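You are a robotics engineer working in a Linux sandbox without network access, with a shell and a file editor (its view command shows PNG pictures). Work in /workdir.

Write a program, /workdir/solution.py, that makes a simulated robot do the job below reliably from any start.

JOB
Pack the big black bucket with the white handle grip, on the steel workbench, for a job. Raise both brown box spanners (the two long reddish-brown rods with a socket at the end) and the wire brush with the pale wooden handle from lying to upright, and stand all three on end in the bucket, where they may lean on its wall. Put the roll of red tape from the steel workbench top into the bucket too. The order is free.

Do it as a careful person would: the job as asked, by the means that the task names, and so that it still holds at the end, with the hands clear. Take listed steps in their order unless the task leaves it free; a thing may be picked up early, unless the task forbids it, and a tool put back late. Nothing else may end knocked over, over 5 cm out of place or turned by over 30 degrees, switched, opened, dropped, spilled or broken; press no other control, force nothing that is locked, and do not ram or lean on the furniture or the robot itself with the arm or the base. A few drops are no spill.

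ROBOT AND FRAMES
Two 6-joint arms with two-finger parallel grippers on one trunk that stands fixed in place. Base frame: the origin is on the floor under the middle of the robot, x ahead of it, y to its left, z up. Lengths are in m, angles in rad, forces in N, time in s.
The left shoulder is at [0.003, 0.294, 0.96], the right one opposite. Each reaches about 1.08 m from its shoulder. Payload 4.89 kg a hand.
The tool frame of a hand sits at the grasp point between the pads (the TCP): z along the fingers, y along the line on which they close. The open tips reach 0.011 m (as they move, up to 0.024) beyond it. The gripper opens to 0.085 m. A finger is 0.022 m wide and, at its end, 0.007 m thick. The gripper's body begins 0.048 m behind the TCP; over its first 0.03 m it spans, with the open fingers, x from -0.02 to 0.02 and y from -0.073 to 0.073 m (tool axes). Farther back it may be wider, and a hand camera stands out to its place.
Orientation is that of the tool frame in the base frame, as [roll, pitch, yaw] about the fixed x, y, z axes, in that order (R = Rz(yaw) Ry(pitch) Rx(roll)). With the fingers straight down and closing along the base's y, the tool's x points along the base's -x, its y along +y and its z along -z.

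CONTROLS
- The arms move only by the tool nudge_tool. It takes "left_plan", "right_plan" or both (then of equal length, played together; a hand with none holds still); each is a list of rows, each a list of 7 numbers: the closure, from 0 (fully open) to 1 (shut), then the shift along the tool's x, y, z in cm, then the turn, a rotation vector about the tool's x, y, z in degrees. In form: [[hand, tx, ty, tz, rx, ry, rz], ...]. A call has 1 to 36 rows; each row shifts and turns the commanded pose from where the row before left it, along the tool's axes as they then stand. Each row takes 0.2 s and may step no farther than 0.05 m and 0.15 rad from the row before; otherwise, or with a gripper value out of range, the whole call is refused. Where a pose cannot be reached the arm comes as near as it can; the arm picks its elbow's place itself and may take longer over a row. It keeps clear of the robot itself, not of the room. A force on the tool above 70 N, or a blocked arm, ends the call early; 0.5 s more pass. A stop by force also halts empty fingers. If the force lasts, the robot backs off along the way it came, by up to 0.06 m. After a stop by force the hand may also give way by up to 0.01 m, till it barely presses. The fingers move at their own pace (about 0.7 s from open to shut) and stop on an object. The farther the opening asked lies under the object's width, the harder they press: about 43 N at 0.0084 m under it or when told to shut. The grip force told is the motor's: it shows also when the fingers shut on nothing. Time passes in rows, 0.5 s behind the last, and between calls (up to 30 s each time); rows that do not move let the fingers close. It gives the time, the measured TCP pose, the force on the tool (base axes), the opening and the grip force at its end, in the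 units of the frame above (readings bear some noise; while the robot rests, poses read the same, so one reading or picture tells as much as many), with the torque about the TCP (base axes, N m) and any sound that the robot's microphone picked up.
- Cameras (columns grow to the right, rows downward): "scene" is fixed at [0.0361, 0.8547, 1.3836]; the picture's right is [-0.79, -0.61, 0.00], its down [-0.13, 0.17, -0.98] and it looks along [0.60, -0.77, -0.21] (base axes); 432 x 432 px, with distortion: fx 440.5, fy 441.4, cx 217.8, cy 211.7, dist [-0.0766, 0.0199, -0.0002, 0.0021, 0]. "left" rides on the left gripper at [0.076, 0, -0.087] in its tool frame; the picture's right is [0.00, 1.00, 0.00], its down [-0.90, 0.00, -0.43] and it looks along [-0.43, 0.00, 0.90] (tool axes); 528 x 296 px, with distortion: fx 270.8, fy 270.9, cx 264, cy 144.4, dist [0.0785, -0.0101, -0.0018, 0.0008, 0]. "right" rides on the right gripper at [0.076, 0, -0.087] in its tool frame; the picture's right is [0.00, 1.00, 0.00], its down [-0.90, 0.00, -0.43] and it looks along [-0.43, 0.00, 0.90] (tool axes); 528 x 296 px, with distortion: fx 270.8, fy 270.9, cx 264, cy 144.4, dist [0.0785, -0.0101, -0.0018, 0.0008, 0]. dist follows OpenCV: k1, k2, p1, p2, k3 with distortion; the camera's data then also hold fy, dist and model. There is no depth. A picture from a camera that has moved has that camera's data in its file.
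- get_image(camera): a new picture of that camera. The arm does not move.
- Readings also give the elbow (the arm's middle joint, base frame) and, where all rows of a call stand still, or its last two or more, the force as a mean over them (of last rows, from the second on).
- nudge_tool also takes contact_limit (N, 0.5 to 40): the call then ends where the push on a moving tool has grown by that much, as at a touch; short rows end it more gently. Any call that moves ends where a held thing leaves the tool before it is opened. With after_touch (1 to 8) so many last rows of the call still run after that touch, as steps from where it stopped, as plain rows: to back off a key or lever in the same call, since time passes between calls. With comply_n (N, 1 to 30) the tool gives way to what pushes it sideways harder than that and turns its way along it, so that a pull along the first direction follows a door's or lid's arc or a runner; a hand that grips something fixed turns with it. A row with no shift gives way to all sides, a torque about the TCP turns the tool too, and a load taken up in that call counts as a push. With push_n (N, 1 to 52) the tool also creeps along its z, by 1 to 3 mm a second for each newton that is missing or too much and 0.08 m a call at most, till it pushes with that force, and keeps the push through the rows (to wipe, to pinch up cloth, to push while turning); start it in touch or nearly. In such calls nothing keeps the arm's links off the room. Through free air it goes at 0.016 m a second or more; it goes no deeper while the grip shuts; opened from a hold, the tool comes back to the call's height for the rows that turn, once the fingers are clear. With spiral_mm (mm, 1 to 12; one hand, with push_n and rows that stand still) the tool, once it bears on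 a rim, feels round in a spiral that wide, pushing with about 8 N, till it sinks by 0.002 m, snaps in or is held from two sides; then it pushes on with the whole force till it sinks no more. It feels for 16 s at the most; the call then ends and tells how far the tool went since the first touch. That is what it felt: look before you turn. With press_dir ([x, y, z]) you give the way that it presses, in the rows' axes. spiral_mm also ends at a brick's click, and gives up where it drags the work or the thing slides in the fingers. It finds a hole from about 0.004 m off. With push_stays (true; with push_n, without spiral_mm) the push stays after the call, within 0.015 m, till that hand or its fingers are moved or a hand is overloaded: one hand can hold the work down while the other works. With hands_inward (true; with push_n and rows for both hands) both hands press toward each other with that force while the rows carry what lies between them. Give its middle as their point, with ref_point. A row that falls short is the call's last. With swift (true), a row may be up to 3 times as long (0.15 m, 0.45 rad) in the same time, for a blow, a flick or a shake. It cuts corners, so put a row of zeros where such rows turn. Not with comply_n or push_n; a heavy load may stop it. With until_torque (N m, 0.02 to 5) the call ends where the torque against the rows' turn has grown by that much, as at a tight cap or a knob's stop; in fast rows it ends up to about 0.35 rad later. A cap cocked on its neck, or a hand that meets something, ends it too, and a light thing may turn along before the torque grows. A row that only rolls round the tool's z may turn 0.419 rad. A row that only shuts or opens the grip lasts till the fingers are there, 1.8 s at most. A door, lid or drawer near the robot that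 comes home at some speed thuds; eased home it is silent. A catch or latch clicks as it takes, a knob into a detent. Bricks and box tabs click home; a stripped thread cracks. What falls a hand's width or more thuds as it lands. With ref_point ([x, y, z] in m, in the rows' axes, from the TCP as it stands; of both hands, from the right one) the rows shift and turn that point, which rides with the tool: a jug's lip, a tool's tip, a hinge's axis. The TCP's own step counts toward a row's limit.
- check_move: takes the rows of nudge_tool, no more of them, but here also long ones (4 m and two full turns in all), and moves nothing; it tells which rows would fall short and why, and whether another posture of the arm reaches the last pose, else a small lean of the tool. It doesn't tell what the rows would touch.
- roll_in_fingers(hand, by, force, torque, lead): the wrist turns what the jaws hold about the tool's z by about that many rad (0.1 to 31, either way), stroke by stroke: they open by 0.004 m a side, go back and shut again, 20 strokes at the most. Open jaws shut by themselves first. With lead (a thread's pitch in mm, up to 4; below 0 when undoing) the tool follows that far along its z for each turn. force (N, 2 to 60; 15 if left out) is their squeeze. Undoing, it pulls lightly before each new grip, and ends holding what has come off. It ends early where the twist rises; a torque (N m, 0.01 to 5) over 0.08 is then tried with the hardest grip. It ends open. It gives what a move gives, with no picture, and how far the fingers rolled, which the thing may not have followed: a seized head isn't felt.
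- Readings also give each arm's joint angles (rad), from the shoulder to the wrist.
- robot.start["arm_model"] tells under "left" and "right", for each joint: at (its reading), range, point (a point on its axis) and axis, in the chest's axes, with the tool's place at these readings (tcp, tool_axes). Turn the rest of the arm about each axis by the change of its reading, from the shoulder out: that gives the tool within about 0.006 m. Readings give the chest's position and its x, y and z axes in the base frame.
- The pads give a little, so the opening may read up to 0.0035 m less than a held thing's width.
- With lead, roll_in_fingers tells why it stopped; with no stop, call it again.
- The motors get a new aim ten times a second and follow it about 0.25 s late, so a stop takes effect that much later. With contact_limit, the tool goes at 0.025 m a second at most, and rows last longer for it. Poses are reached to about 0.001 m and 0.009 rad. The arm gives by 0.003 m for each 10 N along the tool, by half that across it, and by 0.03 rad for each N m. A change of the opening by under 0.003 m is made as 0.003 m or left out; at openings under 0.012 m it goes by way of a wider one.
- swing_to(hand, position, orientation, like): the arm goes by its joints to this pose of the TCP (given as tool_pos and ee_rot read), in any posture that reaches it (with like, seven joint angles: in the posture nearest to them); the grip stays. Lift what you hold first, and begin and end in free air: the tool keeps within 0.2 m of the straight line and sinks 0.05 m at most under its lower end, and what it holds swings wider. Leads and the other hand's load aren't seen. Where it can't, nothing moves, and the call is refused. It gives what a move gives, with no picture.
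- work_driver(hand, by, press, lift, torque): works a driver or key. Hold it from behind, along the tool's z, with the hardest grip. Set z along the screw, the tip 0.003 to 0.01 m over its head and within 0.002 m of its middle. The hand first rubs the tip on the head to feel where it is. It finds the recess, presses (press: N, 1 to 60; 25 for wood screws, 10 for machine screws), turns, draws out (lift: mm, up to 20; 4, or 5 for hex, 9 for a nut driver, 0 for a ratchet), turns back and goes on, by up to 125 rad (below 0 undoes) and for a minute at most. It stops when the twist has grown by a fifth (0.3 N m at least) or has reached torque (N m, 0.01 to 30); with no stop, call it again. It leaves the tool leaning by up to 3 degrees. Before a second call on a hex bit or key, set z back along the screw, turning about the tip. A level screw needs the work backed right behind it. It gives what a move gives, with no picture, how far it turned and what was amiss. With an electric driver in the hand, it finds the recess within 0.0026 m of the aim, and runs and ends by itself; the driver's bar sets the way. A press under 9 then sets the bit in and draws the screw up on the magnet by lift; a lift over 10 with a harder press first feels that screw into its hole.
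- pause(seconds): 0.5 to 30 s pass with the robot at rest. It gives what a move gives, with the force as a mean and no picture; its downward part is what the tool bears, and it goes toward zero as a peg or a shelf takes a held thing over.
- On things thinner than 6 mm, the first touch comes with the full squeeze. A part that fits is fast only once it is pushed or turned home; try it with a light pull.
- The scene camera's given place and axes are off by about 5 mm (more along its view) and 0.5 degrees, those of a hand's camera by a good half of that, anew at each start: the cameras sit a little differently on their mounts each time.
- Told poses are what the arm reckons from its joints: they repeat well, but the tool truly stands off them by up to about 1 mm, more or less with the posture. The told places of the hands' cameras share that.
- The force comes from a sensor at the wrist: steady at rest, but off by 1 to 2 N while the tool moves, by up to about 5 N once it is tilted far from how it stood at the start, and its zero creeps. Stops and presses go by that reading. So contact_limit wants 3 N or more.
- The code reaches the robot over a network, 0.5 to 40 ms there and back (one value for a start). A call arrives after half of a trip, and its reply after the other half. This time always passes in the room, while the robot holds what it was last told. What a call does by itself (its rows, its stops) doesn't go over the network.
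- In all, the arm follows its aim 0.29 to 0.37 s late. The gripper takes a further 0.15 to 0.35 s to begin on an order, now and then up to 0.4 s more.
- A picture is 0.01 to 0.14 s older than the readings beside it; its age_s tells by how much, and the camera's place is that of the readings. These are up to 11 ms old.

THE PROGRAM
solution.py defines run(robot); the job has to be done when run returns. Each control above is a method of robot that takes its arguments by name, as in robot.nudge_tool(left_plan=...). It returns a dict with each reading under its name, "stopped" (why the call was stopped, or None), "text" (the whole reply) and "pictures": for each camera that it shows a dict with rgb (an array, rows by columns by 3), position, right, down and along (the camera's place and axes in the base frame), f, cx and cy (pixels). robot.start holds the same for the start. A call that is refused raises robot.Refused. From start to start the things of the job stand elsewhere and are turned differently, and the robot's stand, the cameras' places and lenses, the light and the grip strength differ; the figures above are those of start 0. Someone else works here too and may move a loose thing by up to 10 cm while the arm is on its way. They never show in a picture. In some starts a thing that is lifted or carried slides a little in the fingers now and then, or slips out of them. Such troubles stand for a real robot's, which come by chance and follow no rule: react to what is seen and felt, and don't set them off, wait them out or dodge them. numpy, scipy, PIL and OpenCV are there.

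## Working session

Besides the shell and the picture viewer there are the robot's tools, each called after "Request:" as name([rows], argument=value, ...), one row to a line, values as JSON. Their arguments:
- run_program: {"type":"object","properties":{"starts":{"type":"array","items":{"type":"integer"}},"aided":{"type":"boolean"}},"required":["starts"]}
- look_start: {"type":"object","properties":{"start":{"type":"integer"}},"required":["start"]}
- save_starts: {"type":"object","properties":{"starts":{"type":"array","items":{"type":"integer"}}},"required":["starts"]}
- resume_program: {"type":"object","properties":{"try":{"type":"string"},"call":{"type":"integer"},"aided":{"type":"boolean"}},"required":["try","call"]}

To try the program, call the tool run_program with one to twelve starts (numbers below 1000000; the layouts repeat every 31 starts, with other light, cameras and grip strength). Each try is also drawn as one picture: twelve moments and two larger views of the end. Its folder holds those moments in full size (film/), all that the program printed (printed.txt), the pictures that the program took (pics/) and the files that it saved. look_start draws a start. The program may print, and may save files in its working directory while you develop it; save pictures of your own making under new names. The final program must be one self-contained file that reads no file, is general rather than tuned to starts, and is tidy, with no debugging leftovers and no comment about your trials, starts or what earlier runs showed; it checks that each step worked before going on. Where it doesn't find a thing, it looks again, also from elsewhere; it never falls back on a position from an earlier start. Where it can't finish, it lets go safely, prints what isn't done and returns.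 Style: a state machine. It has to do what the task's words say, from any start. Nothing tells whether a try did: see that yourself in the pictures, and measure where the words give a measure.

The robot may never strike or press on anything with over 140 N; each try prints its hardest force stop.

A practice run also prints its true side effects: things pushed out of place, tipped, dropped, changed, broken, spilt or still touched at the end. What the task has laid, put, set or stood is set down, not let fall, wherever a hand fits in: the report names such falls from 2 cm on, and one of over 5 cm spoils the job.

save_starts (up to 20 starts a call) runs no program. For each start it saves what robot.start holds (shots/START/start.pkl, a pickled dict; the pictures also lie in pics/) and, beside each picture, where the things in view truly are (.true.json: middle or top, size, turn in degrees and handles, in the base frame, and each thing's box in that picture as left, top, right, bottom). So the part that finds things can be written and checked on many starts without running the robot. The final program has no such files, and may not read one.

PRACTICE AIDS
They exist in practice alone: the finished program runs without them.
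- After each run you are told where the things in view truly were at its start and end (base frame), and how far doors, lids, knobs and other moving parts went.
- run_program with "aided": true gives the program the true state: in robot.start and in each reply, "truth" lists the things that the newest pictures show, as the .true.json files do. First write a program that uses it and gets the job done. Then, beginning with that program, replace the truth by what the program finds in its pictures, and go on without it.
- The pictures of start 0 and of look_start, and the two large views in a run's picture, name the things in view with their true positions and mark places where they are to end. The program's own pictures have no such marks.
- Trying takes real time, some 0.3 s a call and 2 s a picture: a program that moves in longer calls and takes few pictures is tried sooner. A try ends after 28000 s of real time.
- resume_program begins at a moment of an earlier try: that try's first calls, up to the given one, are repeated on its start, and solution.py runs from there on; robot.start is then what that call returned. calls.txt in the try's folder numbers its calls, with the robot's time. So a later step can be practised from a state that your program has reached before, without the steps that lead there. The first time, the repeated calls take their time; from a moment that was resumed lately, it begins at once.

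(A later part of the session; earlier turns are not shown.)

View /workdir/v/a.png

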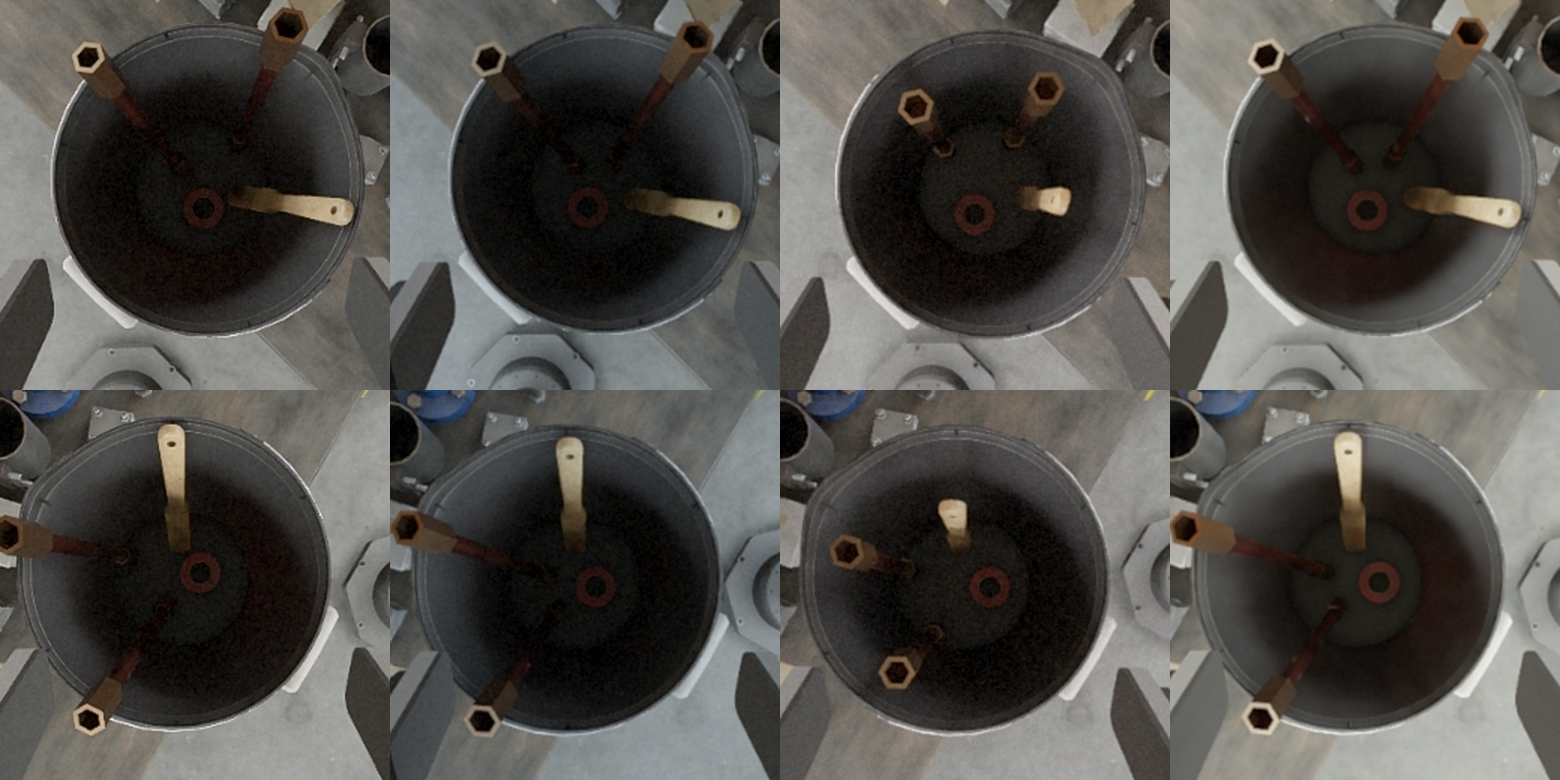

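```bash
cd /workdir && cat dev/build.sh && wc -l dev/*.py && cat dev/core.py
```

```text
cd /workdir; cat dev/core.py dev/plan.py dev/see.py dev/job.py > solution.py; [ "$1" = final ] || cat dev/log.py >> solution.py; python3 -m py_compile solution.py
   22 dev/c1.py
   21 dev/cam.py
  178 dev/core.py
   11 dev/e1.py
   22 dev/e2.py
   12 dev/e3.py
  308 dev/job.py
  279 dev/job_v1.py
   41 dev/lib0.py
   50 dev/log.py
  168 dev/plan.py
  246 dev/see.py
   14 dev/show.py
   31 dev/t1.py
   16 dev/t10.py
   13 dev/t11.py
   19 dev/t2.py
   19 dev/t3.py
   21 dev/t4.py
   17 dev/t5.py
   25 dev/t6.py
   19 dev/t7.py
    9 dev/t8.py
   13 dev/t9.py
 1574 total
import cv2
import numpy as np
from scipy.spatial.transform import Rotation

UP = np.array([0.0, 0.0, 1.0])

# The bench and the things, in m.
BENCH = 0.85
FLOOR = BENCH + 0.004          # the bucket's inner bottom
RIM = BENCH + 0.265
CLUTTER = BENCH + 0.14         # loose things on the bench are no higher
FLOOR_RADIUS = 0.100
RIM_RADIUS = 0.126             # inside the rim
OPENING = 0.085


def flat(heading):
    """The level unit vector at a heading (degrees)."""
    a = np.radians(heading)
    return np.stack([np.cos(a), np.sin(a), np.zeros_like(a)], -1)


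def heading_of(v):
    return float(np.degrees(np.arctan2(v[1], v[0])) % 360)


def pose(position, heading, tilt):
    """A tool pose: the camera's side faces the heading, and the fingers are
    tilted from straight down toward that side. The jaws always close level."""
    return np.array([*position, heading, tilt], float)


def shifted(p, by):
    return p + np.array([*by, 0.0, 0.0])


def axes_of(poses):
    """The tool's x, y, z as columns, for one pose or many."""
    side, t = flat(poses[..., 3]), np.radians(poses[..., 4:5])
    x = np.cos(t) * side + np.sin(t) * UP
    z = np.sin(t) * side - np.cos(t) * UP
    return np.stack([x, np.cross(z, x), z], -1)


def sample(ways, step=0.04, turn=6.5):
    """Poses along a way, no farther apart than step (m) and turn (degrees)."""
    out = [ways[0]]
    for a, b in zip(ways[:-1], ways[1:]):
        d = b - a
        n = int(np.ceil(max(np.linalg.norm(d[:3]) / step, np.linalg.norm(d[3:]) / turn, 1)))
        out += [a + d * (i + 1) / n for i in range(n)]
    return np.array(out)


def segment_distance(points, a, b):
    t = np.clip((points - a) @ (b - a) / ((b - a) @ (b - a)), 0, 1)
    return np.linalg.norm(points - a - t[..., None] * (b - a), axis=-1)


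def bucket_distance(points, centre):
    """How far points are from the bucket's wall, rim and handle."""
    rz = np.stack([np.linalg.norm(points[..., :2] - centre[:2], axis=-1), points[..., 2]], -1)
    wall = segment_distance(rz, np.array([FLOOR_RADIUS + 0.002, BENCH]),
                            np.array([RIM_RADIUS + 0.002, RIM - 0.002])) - 0.002
    lip = np.linalg.norm(rz - [0.143, RIM - 0.017], axis=-1) - 0.016
    return np.minimum(wall, lip)


def hand_spheres(width):
    """Spheres (x, y, z, radius in the tool frame) that cover the hand."""
    tip = 0.024 - 0.013 * (width / OPENING) ** 2.5
    spheres = [(0, 0, -0.07, 0.028), (0.083, 0, -0.098, 0.024), (-0.04, 0, -0.102, 0.026)]
    spheres += [(0, 0, z, 0.04) for z in (-0.12, -0.15, -0.18, -0.21, -0.242, -0.262)]
    for s in (-1, 1):
        spheres += [(x, s * (width / 2 + 0.005), tip - 0.005, 0.006) for x in (-0.006, 0.006)]
        spheres += [(0, s * (width / 2 + 0.005), tip - 0.025, 0.012),
                    (0, s * (width / 2 + 0.016), tip - 0.052, 0.018),
                    (0, s * 0.054, -0.072, 0.02)]
    return np.array(spheres)


class Arm:
    """One arm: its geometry, its readings and its moves."""

    def __init__(self, robot, name):
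        self.robot, self.name, self.reading = robot, name, robot.start
        model = robot.start["arm_model"][name]
        points, axes = np.array(model["point"]), np.array(model["axis"])
        self.base = points[0] + robot.start["chest position"]
        across = (points - points[0]) @ axes[1]
        in_plane = points - across[:, None] * axes[1]
        self.upper = np.linalg.norm(in_plane[3] - in_plane[1])
        self.fore = np.linalg.norm(in_plane[4] - in_plane[3])
        self.fore_offset, self.wrist_offset = across[4], across[5]
        self.wrist_link = abs((points[6] - points[5]) @ axes[5])
        self.hand_length = (model["tcp"] - points[5]) @ np.array(model["tool_axes"][2])
        self.closure = 0.0
        self.pose = pose(self.position, heading_of(self.axes[:, 0]), 0)

    @property
    def position(self):
        return np.array(self.reading[self.name + "_tool_pos"])

    @property
    def axes(self):
        return Rotation.from_euler("xyz", self.reading[self.name + "_ee_rot"]).as_matrix()

    @property
    def width(self):
        return self.reading[self.name + "_gripper_width"]

    def body(self, poses, width):
        """Spheres that cover hand, wrist and forearm at these poses, and how far within reach each pose is."""
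        frames, tcp = axes_of(poses), poses[:, :3]
        z = frames[..., 2]
        wrist = tcp - self.hand_length * z
        out = wrist - self.base
        span = np.maximum(np.linalg.norm(out[:, :2], axis=1), 0.2)
        swing = np.degrees(np.arctan2(out[:, 1], out[:, 0]) - np.arcsin(self.wrist_offset / span))
        ahead, left = flat(swing), flat(swing + 90)
        link = np.cross(z, left)
        bend = np.linalg.norm(link, axis=1, keepdims=True)
        link /= np.maximum(bend, 1e-6)
        corner = wrist - self.wrist_link * link
        end = corner + (self.fore_offset - self.wrist_offset) * left
        r, h = ((end - self.base) * ahead).sum(1), end[:, 2] - self.base[2]
        reach = np.hypot(r, h)
        cosine = (self.upper ** 2 + reach ** 2 - self.fore ** 2) / (2 * self.upper * reach)
        lift = (np.arctan2(h, r) + np.arccos(np.clip(cosine, -1, 1)))[:, None]
        elbow = self.base + self.fore_offset * left + self.upper * (np.cos(lift) * ahead + np.sin(lift) * UP)
        roll = np.arctan2((frames[..., 1] * link).sum(1), -(frames[..., 0] * link).sum(1))
        slack = np.min([self.upper + self.fore - 0.01 - reach, reach - 0.3,
                        0.1 * (2.85 - np.abs(roll)), 0.1 * (bend[:, 0] - 0.3)], 0)
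        hand = hand_spheres(width)
        links = [wrist + (corner - wrist) * t for t in (0.33, 0.67, 1)]
        links += [corner + (end - corner) * t for t in np.linspace(0.2, 1.16, 6)]
        links += [end + (elbow - end) * t for t in np.linspace(0.06, 1, 14)]
        centres = np.concatenate([tcp[:, None] + hand[:, :3] @ frames.transpose(0, 2, 1), np.stack(links, 1)], 1)
        return centres, np.r_[hand[:, 3], np.full(len(links), 0.041)], slack

    def within_reach(self, p):
        """The pose, drawn in toward the arm's base as far as is needed to reach it with ease."""
        inward = 0.01 * flat(heading_of(self.base - p[:3]))
        options = np.array([shifted(p, steps * inward) for steps in range(30)])
        return options[np.argmax(self.body(options, 0)[2] > 0.008)]

    def play(self, rows, **options):
        """Run rows, in as many calls as they need; returns why they were stopped, if so."""
        for i in range(0, len(rows), 36):
            plan = [[float(v) for v in row] for row in rows[i:i + 36]]
            self.reading = self.robot.nudge_tool(**{self.name + "_plan": plan}, **options)
            if self.reading["stopped"]:
                return self.reading["stopped"]
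        return None

    def move(self, *ways, step=0.04, turn=6.5, **options):
        """Follow the ways; returns whether the last one was reached."""
        poses = sample([self.pose, *ways], step, turn)[1:]
        position, frame, rows = self.position, self.axes, []
        for p, goal in zip(poses, axes_of(poses)):
            spin = Rotation.from_matrix(frame.T @ goal).as_rotvec(degrees=True)
            rows.append([self.closure, *(100 * frame.T @ (p[:3] - position)), *spin])
            position, frame = p[:3], goal
        self.stopped = self.play(rows, **options)
        x = self.axes[:, 0]
        heading = heading_of(np.cross(self.axes[:, 1], -UP))
        heading += 360 * round((poses[np.argmin(np.linalg.norm(poses[:, :3] - self.position, axis=1))][3] - heading) / 360)
        self.pose = pose(self.position, heading, np.degrees(np.arctan2(x[2], x @ flat(heading))))
        miss = self.pose - ways[-1]
        return not self.stopped and np.linalg.norm(miss[:3]) < 0.006 and np.abs(miss[3:]).max() < 3

    def open_to(self, width):
        self.closure = float(np.clip(1 - width / OPENING, 0, 1))
        self.play([[self.closure, 0, 0, 0, 0, 0, 0]])

    def look(self):
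        picture = self.robot.get_image(camera=self.name)["pictures"][self.name]
        return View(picture, self.position, self.axes, self.width)
```

```bash
cd /workdir && cat dev/plan.py
```

```text
class Thing:
    """A thing on the bench: its middle and, if it is long, the heading from its
    head (which goes to the bucket's bottom) to its handle."""

    def __init__(self, kind, centre, heading=0.0, score=1.0):
        self.kind, self.heading, self.score = kind, heading, score
        self.centre = np.array([centre[0], centre[1], BENCH + SHAPES[kind]["level"]])

    def line(self):
        return self.centre + np.linspace(-0.5, 0.5, 15)[:, None] * SHAPES[self.kind]["length"] * flat(self.heading)

    def distance(self, points):
        """From its outline, seen from above."""
        ends = self.line()[[0, -1], :2] + [[0, 0], [1e-4, 0]]
        return segment_distance(points[..., :2], *ends) - SHAPES[self.kind]["radius"]

    def __str__(self):
        return "%s at (%.3f, %.3f)" % (self.kind, *self.centre[:2])


# level: height of the part that is gripped; rise: the TCP over that part;
# hold: grip from the middle toward the handle, to raise it; balance: toward the head, to carry it level;
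# gap: the opening to come with; width: the openings that hold it.
SHAPES = {
    "tape": dict(length=0.0, radius=0.029, level=0.0095, rise=0.017, gap=0.08, width=(0.05, 0.064)),
    "spanner": dict(length=0.31, radius=0.016, level=0.015, rise=0.014, hold=0.025, balance=0.0, gap=0.044, width=(0.012, 0.036)),
    "brush": dict(length=0.266, radius=0.016, level=0.033, rise=0.008, hold=0.05, balance=0.03, gap=0.054, width=(0.009, 0.036)),
}
ROD_TILT = 40       # of the fingers toward a rod's foot when it is taken up
TAPE_TILT = -14
LEAN = 14           # of a rod when it is let go


class Grasp:
    """How a hand takes a thing, and where the thing then lies in the tool frame."""

    def __init__(self, arm, thing, heading, tilt, hold):
        self.arm, self.thing, self.hold, self.shape = arm, thing, hold, SHAPES[thing.kind]
        self.pose = pose(thing.centre - hold * flat(heading) + self.shape["rise"] * UP, heading, tilt)
        frame = axes_of(self.pose)
        self.centre = (thing.centre - self.pose[:3]) @ frame
        self.to_foot = flat(heading) @ frame
        self.foot = self.centre + self.to_foot * self.shape["length"] / 2
        self.top = self.centre - self.to_foot * self.shape["length"] / 2
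        self.near = shifted(self.pose, 0.08 * UP)
        self.over = shifted(self.pose, 0.19 * UP)
        self.room = -1.0

    def choose_approach(self, room):
        """Come from above, or at a slant where that leaves more room."""
        inward, back = flat(heading_of(self.arm.base - self.pose[:3])), -axes_of(self.pose)[:, 2]
        away = flat(heading_of(self.pose[:3] - room.bucket))
        for side in (0 * UP, 0.04 * inward, 0.08 * inward, 0.04 * away, 0.2 * (back - back[2] * UP)):
            over, near = shifted(self.pose, side + 0.19 * UP), shifted(self.pose, side / 5 + 0.08 * UP)
            gap = min(room.clearance(self.arm, [over, near, shifted(self.pose, 0.035 * UP), self.pose], self.shape["gap"]),
                      room.clearance(self.arm, [over, near], 0, self) + 0.005)
            if min(gap, 0.04) > min(self.room, 0.04) + 0.003:
                self.room, self.over, self.near = gap, over, near
        return self

    def spheres(self, poses):
        line = np.linspace(self.foot, self.top, 14)
        return poses[:, None, :3] + line @ axes_of(poses).transpose(0, 2, 1)


class Room:
    """What the arms keep clear of: the bucket and what stands in it."""

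    def __init__(self, bucket):
        self.bucket = bucket
        self.standing = []      # the rods' feet and tops, from the bucket's middle
        self.tape = None        # the tape's middle, likewise

    def gaps(self, arm, poses, width, held=None, floor=0.0):
        """The room at each pose. One near the end of the arm's reach has little, one beyond it none."""
        centres, radii, slack = arm.body(poses, width)
        if held:
            load = held.spheres(poses)
            centres = np.concatenate([centres, load], 1)
            radii = np.r_[radii, np.full(load.shape[1], held.shape["radius"])]
        room = np.minimum(bucket_distance(centres, self.bucket), centres[..., 2] - floor)
        for foot, top in self.standing:
            room = np.minimum(room, segment_distance(centres, self.bucket + foot, self.bucket + top) - 0.014)
        return np.minimum((room - radii).min(1), 0.01 + 4 * slack)

    def clearance(self, arm, ways, width, held=None, floor=0.0):
        """The least room along a way."""
        return float(self.gaps(arm, sample(ways, 0.02, 4), width, held, floor).min())

    def route(self, arm, start, goal, held=None):
        """Waypoints through free air, over whatever lies on the bench, or None.

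        Two waypoints are drawn at random again and again, each time around the best ones so far."""
        def cost(vias):
            ends = np.broadcast_to(np.array([start, goal]), vias.shape)
            corners = np.concatenate([ends[:, :1], vias, ends[:, 1:]], 1)
            legs = np.diff(corners, axis=1)
            poses = (corners[:, :-1, None] + legs[:, :, None] * np.linspace(0.04, 0.96, 12)[:, None]).reshape(-1, 5)
            tight = np.maximum(0.05 - self.gaps(arm, poses, arm.width, held, CLUTTER), 0) / 0.02
            if held:
                tight += np.maximum(self.bucket[0] - 0.05 - poses[:, 0], 0) / 0.06
            length = np.linalg.norm(legs * [1, 1, 1, 0.002, 0.003], axis=-1)
            return ((1 + (tight ** 3).reshape(*length.shape, -1).mean(-1)) * (length + 0.03)).sum(1)

        if self.clearance(arm, [start, goal], arm.width, held, CLUTTER) > 0.04:
            return [goal]
        needed = min(self.gaps(arm, np.array([start, goal]), arm.width, held, CLUTTER).min() - 0.005, 0.015)
        random = np.random.default_rng(0)
        for boldness in (1, 1.5, 2):
            best = start + np.array([[0.3], [0.7]]) * (goal - start)
            spread = boldness * np.array([0.06, 0.08, 0.07, 30, 20])
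            for _ in range(9):
                vias = best + spread * random.normal(size=(70, 2, 5))
                vias[0] = best
                vias = vias[np.argsort(cost(vias))[:10]]
                best, spread = vias[0], 0.5 * spread + 0.4 * vias.std(0)
            if self.clearance(arm, [start, *best, goal], arm.width, held, CLUTTER) > needed:
                return [*best, goal]
        return None

    def grasps(self, arm, thing, packing):
        """The grasps that this arm can make. packing: ones that serve to put the thing in the bucket."""
        if thing.kind == "tape":
            options = [(h, t, 0.0) for h in range(30, 331, 15) for t in ((TAPE_TILT,) if packing else (0, 15, -15, 28, -28))]
        elif packing:
            ends = (0, 180) if thing.kind == "spanner" else (180,)
            options = [((thing.heading + e) % 360, ROD_TILT, SHAPES[thing.kind]["hold"]) for e in ends]
        else:
            balance = SHAPES[thing.kind]["balance"]
            options = [((thing.heading + e) % 360, t, -balance if e else balance) for e in (0, 180) for t in (20, 35)]
        grasps = [Grasp(arm, thing, *option).choose_approach(self) for option in options]
        return [grasp for grasp in grasps if grasp.room > 0.012]

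    def tape_way(self, grasp):
        """Entry and end pose that put the tape's low edge on the bucket's bottom with the most room."""
        best = (-1.0, None)
        for tilt in (19, 20.5, 22):
            slope = np.radians(tilt - grasp.pose[4])
            level = FLOOR + 0.029 * np.sin(slope) + 0.0095 * np.cos(slope)
            for heading in (145, 153, 161):
                for dx in (-0.034, -0.03, -0.026):
                    for dy in (-0.021, -0.017, -0.013):
                        end = pose([self.bucket[0] + dx, self.bucket[1] + dy, level], heading, tilt)
                        end = shifted(end, -axes_of(end) @ grasp.centre)
                        entry = pose([self.bucket[0] - 0.04, self.bucket[1] - 0.02, RIM + 0.08], heading, tilt)
                        ways = [entry, shifted(end, 0.1 * UP), end]
                        room = self.clearance(grasp.arm, ways, 0.07)
                        if room > best[0]:
                            best = (room, ways)
        return best[1], best[0]

    def rod_way(self, grasp, side):
        """Poses that bring a rod in over the rim and stand it at the wall on this side (a heading)."""
        def at(foot, lean, heading=side + 180):
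            p = pose(foot, heading, grasp.pose[4] - 90 + lean)
            return shifted(p, -axes_of(p) @ grasp.foot)

        base = np.array([*self.bucket[:2], FLOOR + 0.004])
        spot = base + 0.042 * flat(side)
        inside = [at(base + 0.012 * flat(side) + 0.13 * UP, 8), at(spot + 0.06 * UP - 0.004 * flat(side), LEAN - 3), at(spot, LEAN)]
        entries = [at([base[0] - 0.03, base[1], RIM + 0.07], 4, 180 + share * side) for share in (1, 0.6, 0.3)]
        rooms = [min(self.clearance(grasp.arm, [entry, *inside[:2]], 0.025, grasp), 0.02) for entry in entries]
        room = min(max(rooms), self.clearance(grasp.arm, inside[1:], grasp.shape["gap"]))
        if self.tape is not None:
            room = min(room, np.linalg.norm((spot - self.bucket - self.tape)[:2]) - 0.038)
        return [entries[np.argmax(rooms)], *inside], room
```

```bash
cd /workdir && cat dev/see.py
```

```text
def ramp(values, low, high):
    return np.clip((values - low) / (high - low), 0, 1)


def grid(xs, ys, z):
    return np.stack(np.meshgrid(xs, ys, [z], indexing="ij"), -1)[:, :, 0]


class View:
    """A hand camera's picture, in which points of the room can be looked up."""

    def __init__(self, picture, position, axes, width):
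        self.picture = picture
        self.rgb = np.asarray(picture["rgb"], np.float32)
        self.free = np.ones(self.rgb.shape[:2], np.float32)
        tip = 0.026 - 0.013 * (width / OPENING) ** 2.5
        for side in (-1, 1):
            pad = [(x, side * (width / 2 + y), z) for x in (-0.013, 0.013) for y in (-0.003, 0.014) for z in (tip, -0.04)]
            link = [(x, side * y, z) for x in (-0.02, 0.02) for y in (width / 2 - 0.004, width / 2 + 0.04) for z in (tip - 0.04, -0.06)]
            for box in (pad, link):
                corners = self.project(position + np.array(box) @ axes.T)[0]
                cv2.fillConvexPoly(self.free, cv2.convexHull(corners.astype(np.int32)), 0)

    def project(self, points):
        p = self.picture
        d = points - p["position"]
        depth = np.maximum(d @ p["along"], 1e-3)
        x, y = d @ p["right"] / depth, d @ p["down"] / depth
        r2 = np.minimum(x * x + y * y, 3)
        k1, k2, p1, p2, k3 = p.get("dist", np.zeros(5))
        scale = 1 + r2 * (k1 + r2 * (k2 + r2 * k3))
        u = p["cx"] + p["f"] * (x * scale + 2 * p1 * x * y + p2 * (r2 + 2 * x * x))
        v = p["cy"] + p.get("fy", p["f"]) * (y * scale + p1 * (r2 + 2 * y * y) + 2 * p2 * x * y)
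        return np.clip(np.stack([u, v], -1), -5000, 5000).astype(np.float32), depth > 0.01

    def colours(self, points):
        """The logarithm of the colour at a 2-D array of points, and where it is seen."""
        pixels, ahead = self.project(points)
        rgb = cv2.remap(self.rgb, pixels, None, cv2.INTER_LINEAR, borderMode=cv2.BORDER_REPLICATE)
        return np.log(rgb + 6), ahead & (cv2.remap(self.free, pixels, None, cv2.INTER_LINEAR) > 0.99)

    def bench_colour(self, front):
        colour, seen = self.colours(grid(front + np.arange(0.01, 0.2, 0.01), np.arange(-0.7, 0.4, 0.01), BENCH))
        colour = colour[seen] if seen.sum() > 50 else np.log(self.rgb + 6).reshape(-1, 3)
        grey = colour[:, 1:2]
        return np.median(colour - grey, 0) + np.median(grey)


def evidence(colour):
    """How much colours, taken against the bench's, look like each material."""
    r, g, b = np.moveaxis(colour, -1, 0)
    red, warm, yellow = r - g, r - b, g - b
    plain = ramp(yellow, 0.55, 0.4)
    return dict(tape=ramp(red, 0.3, 0.55),
                shaft=ramp(red, 0.1, 0.24),
                brown=ramp(warm, 0.12, 0.26) * plain,
                wood=ramp(g, 0.22, 0.45) * ramp(warm, 0.0, 0.1) * ramp(red, 0.32, 0.22) * plain)


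def patch(material, weight, along, across):
    """Template points that fill two bands, either side of a rod's axis."""
    u = np.linspace(*along, max(3, int(abs(along[1] - along[0]) / 0.008)))
    v = np.linspace(*across, 4)
    return material, weight, np.array([(a, s * b) for a in u for b in v for s in (-1, 1)])


def ring(material, weight, inner, outer):
    points = [r * flat(a)[:2] for r in np.linspace(inner, outer, 5) for a in np.arange(0.0, 360, 10)]
    return material, weight, np.array(points)


def both_ends(material, weight, along, across):
    return [patch(material, weight / 2, (s * along[0], s * along[1]), across) for s in (-1, 1)]


# For each kind: the height of its face over the bench, and where its materials are (+) and are not (-).
TEMPLATES = {
    "tape": (0.017, [ring("tape", 1, 0.018, 0.029), ring("tape", -0.5, 0.004, 0.015), ring("tape", -0.6, 0.031, 0.041)]),
    "spanner": (0.016, [patch("shaft", 0.6, (-0.106, 0.106), (0.001, 0.009)),
                        patch("shaft", -0.4, (-0.106, 0.106), (0.012, 0.022)),
                        *both_ends("brown", -0.3, (0.07, 0.106), (0.0115, 0.015)),
                        *both_ends("brown", 0.15, (0.114, 0.154), (0.002, 0.009)),
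                        *both_ends("brown", 0.25, (0.114, 0.154), (0.0105, 0.0135)),
                        *both_ends("brown", -0.25, (0.158, 0.172), (0.002, 0.012)),
                        *both_ends("brown", -0.15, (0.114, 0.154), (0.018, 0.027))]),
    "brush": (0.037, [patch("wood", 0.2, (-0.115, -0.006), (0.002, 0.008)),
                      patch("wood", 0.25, (-0.115, -0.006), (0.0095, 0.014)),
                      patch("wood", -0.45, (-0.125, -0.006), (0.0165, 0.028)),
                      patch("wood", 0.3, (0.006, 0.115), (0.002, 0.009)),
                      patch("wood", -0.45, (0.006, 0.125), (0.012, 0.022)),
                      *both_ends("wood", 0.25, (0.117, 0.131), (0.001, 0.006)),
                      *both_ends("wood", -0.35, (0.135, 0.154), (0.001, 0.007))]),
}


class Plan:
    """Views laid together on a level plane over a piece of the bench."""

    CELL = 0.0015

    def __init__(self, views, low, high, height, front):
        self.low = np.array(low[:2])
        points = grid(np.arange(low[0], high[0], self.CELL), np.arange(low[1], high[1], self.CELL), BENCH + height)
        self.maps, total = {}, 1e-6
        for view in views:
            colour, seen = view.colours(points)
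            rays = view.picture["position"] - points
            weight = seen * (rays[..., 2] / np.linalg.norm(rays, axis=-1)) ** 8
            total = total + weight
            for name, value in evidence(colour - view.bench_colour(front)).items():
                self.maps[name] = self.maps.get(name, 0) + weight * value
        self.maps = {name: (value / total).astype(np.float32) for name, value in self.maps.items()}
        self.maps["hidden"] = (total < 1e-5).astype(np.float32)

    def read(self, name, places, offsets):
        """A map's values at offsets (along, across) from places (x, y, heading)."""
        c, s = np.cos(np.radians(places[:, 2:])), np.sin(np.radians(places[:, 2:]))
        x = places[:, 0:1] + c * offsets[:, 0] - s * offsets[:, 1] - self.low[0]
        y = places[:, 1:2] + s * offsets[:, 0] + c * offsets[:, 1] - self.low[1]
        return np.vstack([cv2.remap(self.maps[name], (y[i:i + 20000] / self.CELL).astype(np.float32),
                                    (x[i:i + 20000] / self.CELL).astype(np.float32), cv2.INTER_LINEAR)
                          for i in range(0, len(places), 20000)])

    def score(self, parts, places, every=1):
        return sum(weight * self.read(name, places, points[::every]).mean(1) for name, weight, points in parts)

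    def polish(self, parts, place):
        """The best fit near a place. What is out of sight counts as if it fitted well."""
        hidden = [("hidden", 0.8 * weight, points) for _, weight, points in parts if weight > 0]
        steps = np.array([(a, b, c) for a in (-2, -1, 0, 1, 2) for b in (-1, 0, 1) for c in (-1, 0, 1)], float)
        for size in (0.004, 0.004, 0.003, 0.002, 0.002, 0.001, 0.001, 0.0005):
            along, across = flat(place[2])[:2], flat(place[2] + 90)[:2]
            places = place + size * np.c_[steps[:, :1] * along + steps[:, 1:2] * across, 400 * steps[:, 2]]
            place = places[self.score(parts + hidden, places).argmax()]
        seen = 1 - self.score(hidden, place[None])[0] / 0.8
        return place, float(self.score(parts, place[None])[0] / max(seen, 0.6))


def find(kind, views, low, high, front, least=0.45):
    """The things of this kind that the views show, whole or in part, between two corners; best first."""
    height, parts = TEMPLATES[kind]
    margin = SHAPES[kind]["length"] / 2 + 0.045
    plan = Plan(views, np.array(low[:2]) - margin, np.array(high[:2]) + margin, height, front)
    size = 41 if kind == "tape" else 7
    cells = np.argwhere(cv2.blur(plan.maps[parts[0][0]], (size, size))[::4, ::4] > 0.3)
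    spots = plan.low + 4 * plan.CELL * cells
    spots = spots[((spots > low[:2]) & (spots < high[:2])).all(1)]
    headings = np.arange(0.0, {"tape": 1, "spanner": 180, "brush": 360}[kind], 4)
    places = np.array([(*spot, heading) for spot in spots for heading in headings])
    found = []
    scores = plan.score(parts, places, every=3) if len(places) else np.zeros(1)
    while scores.max() > 0.7 * least and len(found) < 3:
        place, score = plan.polish(parts, places[scores.argmax()])
        reach = flat(place[2])[:2] * (SHAPES[kind]["length"] * 0.85 + 0.01)
        scores[scores.argmax()] = 0
        scores[segment_distance(places[:, :2], place[:2] - reach, place[:2] + reach) < 0.022] = 0
        if score > least:
            found.append(Thing(kind, place, place[2] % 360, score))
    return sorted(found, key=lambda thing: -thing.score)


def find_again(thing, view, front):
    """The thing as the view shows it, if it still lies about where it was."""
    height, parts = TEMPLATES[thing.kind]
    plan = Plan([view], thing.centre - 0.22, thing.centre + 0.22, height, front)
    place, score = plan.polish(parts, np.array([*thing.centre[:2], thing.heading]))
    again = Thing(thing.kind, place, place[2], score)
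    rivals = [other.score for other in find(thing.kind, [view], thing.centre - 0.12, thing.centre + 0.12, front)
              if again.distance(other.centre) < 0.005]
    stayed = np.linalg.norm(again.centre - thing.centre) < 0.025
    return again if stayed and score > max([0.53] + rivals) - 0.1 else None


def find_bucket(view, around, reach):
    """The middle of the bucket's rim near a place, and how plain the rim is there.

    The rim is the first edge met going out from the smooth inside: its inner edge on the
    camera's side and its outer edge on the far side."""
    cell = 0.0015
    span = np.arange(-reach - 0.16, reach + 0.16, cell)
    colour, seen = view.colours(grid(around[0] + span, around[1] + span, RIM - 0.002))
    seen = cv2.erode(seen.astype(np.uint8), np.ones((7, 7))).astype(np.float32)
    colour = cv2.GaussianBlur(np.log(np.exp(colour) + 15), (0, 0), 1.0)
    slope_x, slope_y = (g * seen[..., None] for g in np.gradient(colour, axis=(0, 1)))
    light = colour.mean(-1)
    dark = ramp(light, np.percentile(light, 60), np.percentile(light, 60) - 0.6) * seen
    rays = flat(np.arange(0.0, 360, 3))[:, :2]

    def at(image, offsets, radius):
        cells = ((offsets[:, None] + radius[..., None] * rays - span[0]) / cell).astype(np.float32)
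        return cv2.remap(image.astype(np.float32), cells[..., 1], cells[..., 0], cv2.INTER_LINEAR)

    def edge(offsets, radius):
        outward = at(slope_x, offsets, radius) * rays[:, :1] + at(slope_y, offsets, radius) * rays[:, 1:]
        return np.tanh(np.abs(outward).max(-1) / 0.09)

    def score(offsets, scale):
        to_camera = view.picture["position"][:2] - around[:2] - offsets
        near = ramp(to_camera @ rays.T, 0.0, 0.08)
        radius = scale * (0.137 - 0.006 * near)
        within = np.maximum(edge(offsets, radius - 0.0055), edge(offsets, radius - 0.01))
        inside = at(dark, offsets, 0.4 * radius) + at(dark, offsets, 0.8 * radius)
        return (edge(offsets, radius) - 0.6 * within - 0.3 * edge(offsets, 0.8 * radius) + 0.1 * inside).mean(1)

    best = (0.0, np.zeros(2))
    for size, step, scales in ((reach, 0.004, (1,)), (0.01, 0.0007, (0.98, 0.99, 1, 1.01, 1.02))):
        steps = np.arange(-size, size + 1e-6, step)
        offsets = best[1] + grid(steps, steps, 0)[..., :2].reshape(-1, 2)
        scores = np.max([score(offsets, scale) for scale in scales], 0)
        best = (float(scores.max()), offsets[scores.argmax()])
    return np.array([*(around[:2] + best[1]), 0.0]), best[0]


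class Clutter:
    """How far each spot of the bench is from anything that does not look like bare bench."""

    CELL = 0.003

    def __init__(self, views, low, high, front):
        self.low = np.array(low[:2])
        self.points = grid(np.arange(low[0], high[0], self.CELL), np.arange(low[1], high[1], self.CELL), BENCH)
        self.bare = np.zeros(self.points.shape[:2], bool)
        steepest = np.zeros(self.points.shape[:2])
        for view in views:
            colour, seen = view.colours(self.points)
            colour = cv2.GaussianBlur(colour - view.bench_colour(front), (0, 0), 1.0)
            slope = np.hypot(*np.gradient(colour, axis=(0, 1))).max(-1)
            bare = (slope < 0.085) & (np.ptp(colour, axis=-1) < 0.25) & (np.abs(colour[..., 1]) < 0.6)
            rays = view.picture["position"] - self.points
            steep = cv2.erode(seen.astype(np.uint8), np.ones((7, 7))) * rays[..., 2] / np.linalg.norm(rays, axis=-1)
            self.bare = np.where(steep > steepest, bare, self.bare)
            steepest = np.maximum(steep, steepest)

    def without(self, thing, others):
        """A function that tells the free distance at points once this thing is taken away."""
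        bare = self.bare | (thing.distance(self.points) < 0.022)
        for other in others:
            bare &= other.distance(self.points) > 0
        free = cv2.distanceTransform(np.pad(bare, 1).astype(np.uint8), cv2.DIST_L2, 3) * self.CELL

        def distance(points):
            cells = np.clip(np.round((points[..., :2] - self.low) / self.CELL).astype(int) + 1, 0, np.array(free.shape) - 1)
            return free[cells[..., 0], cells[..., 1]]
        return distance
```

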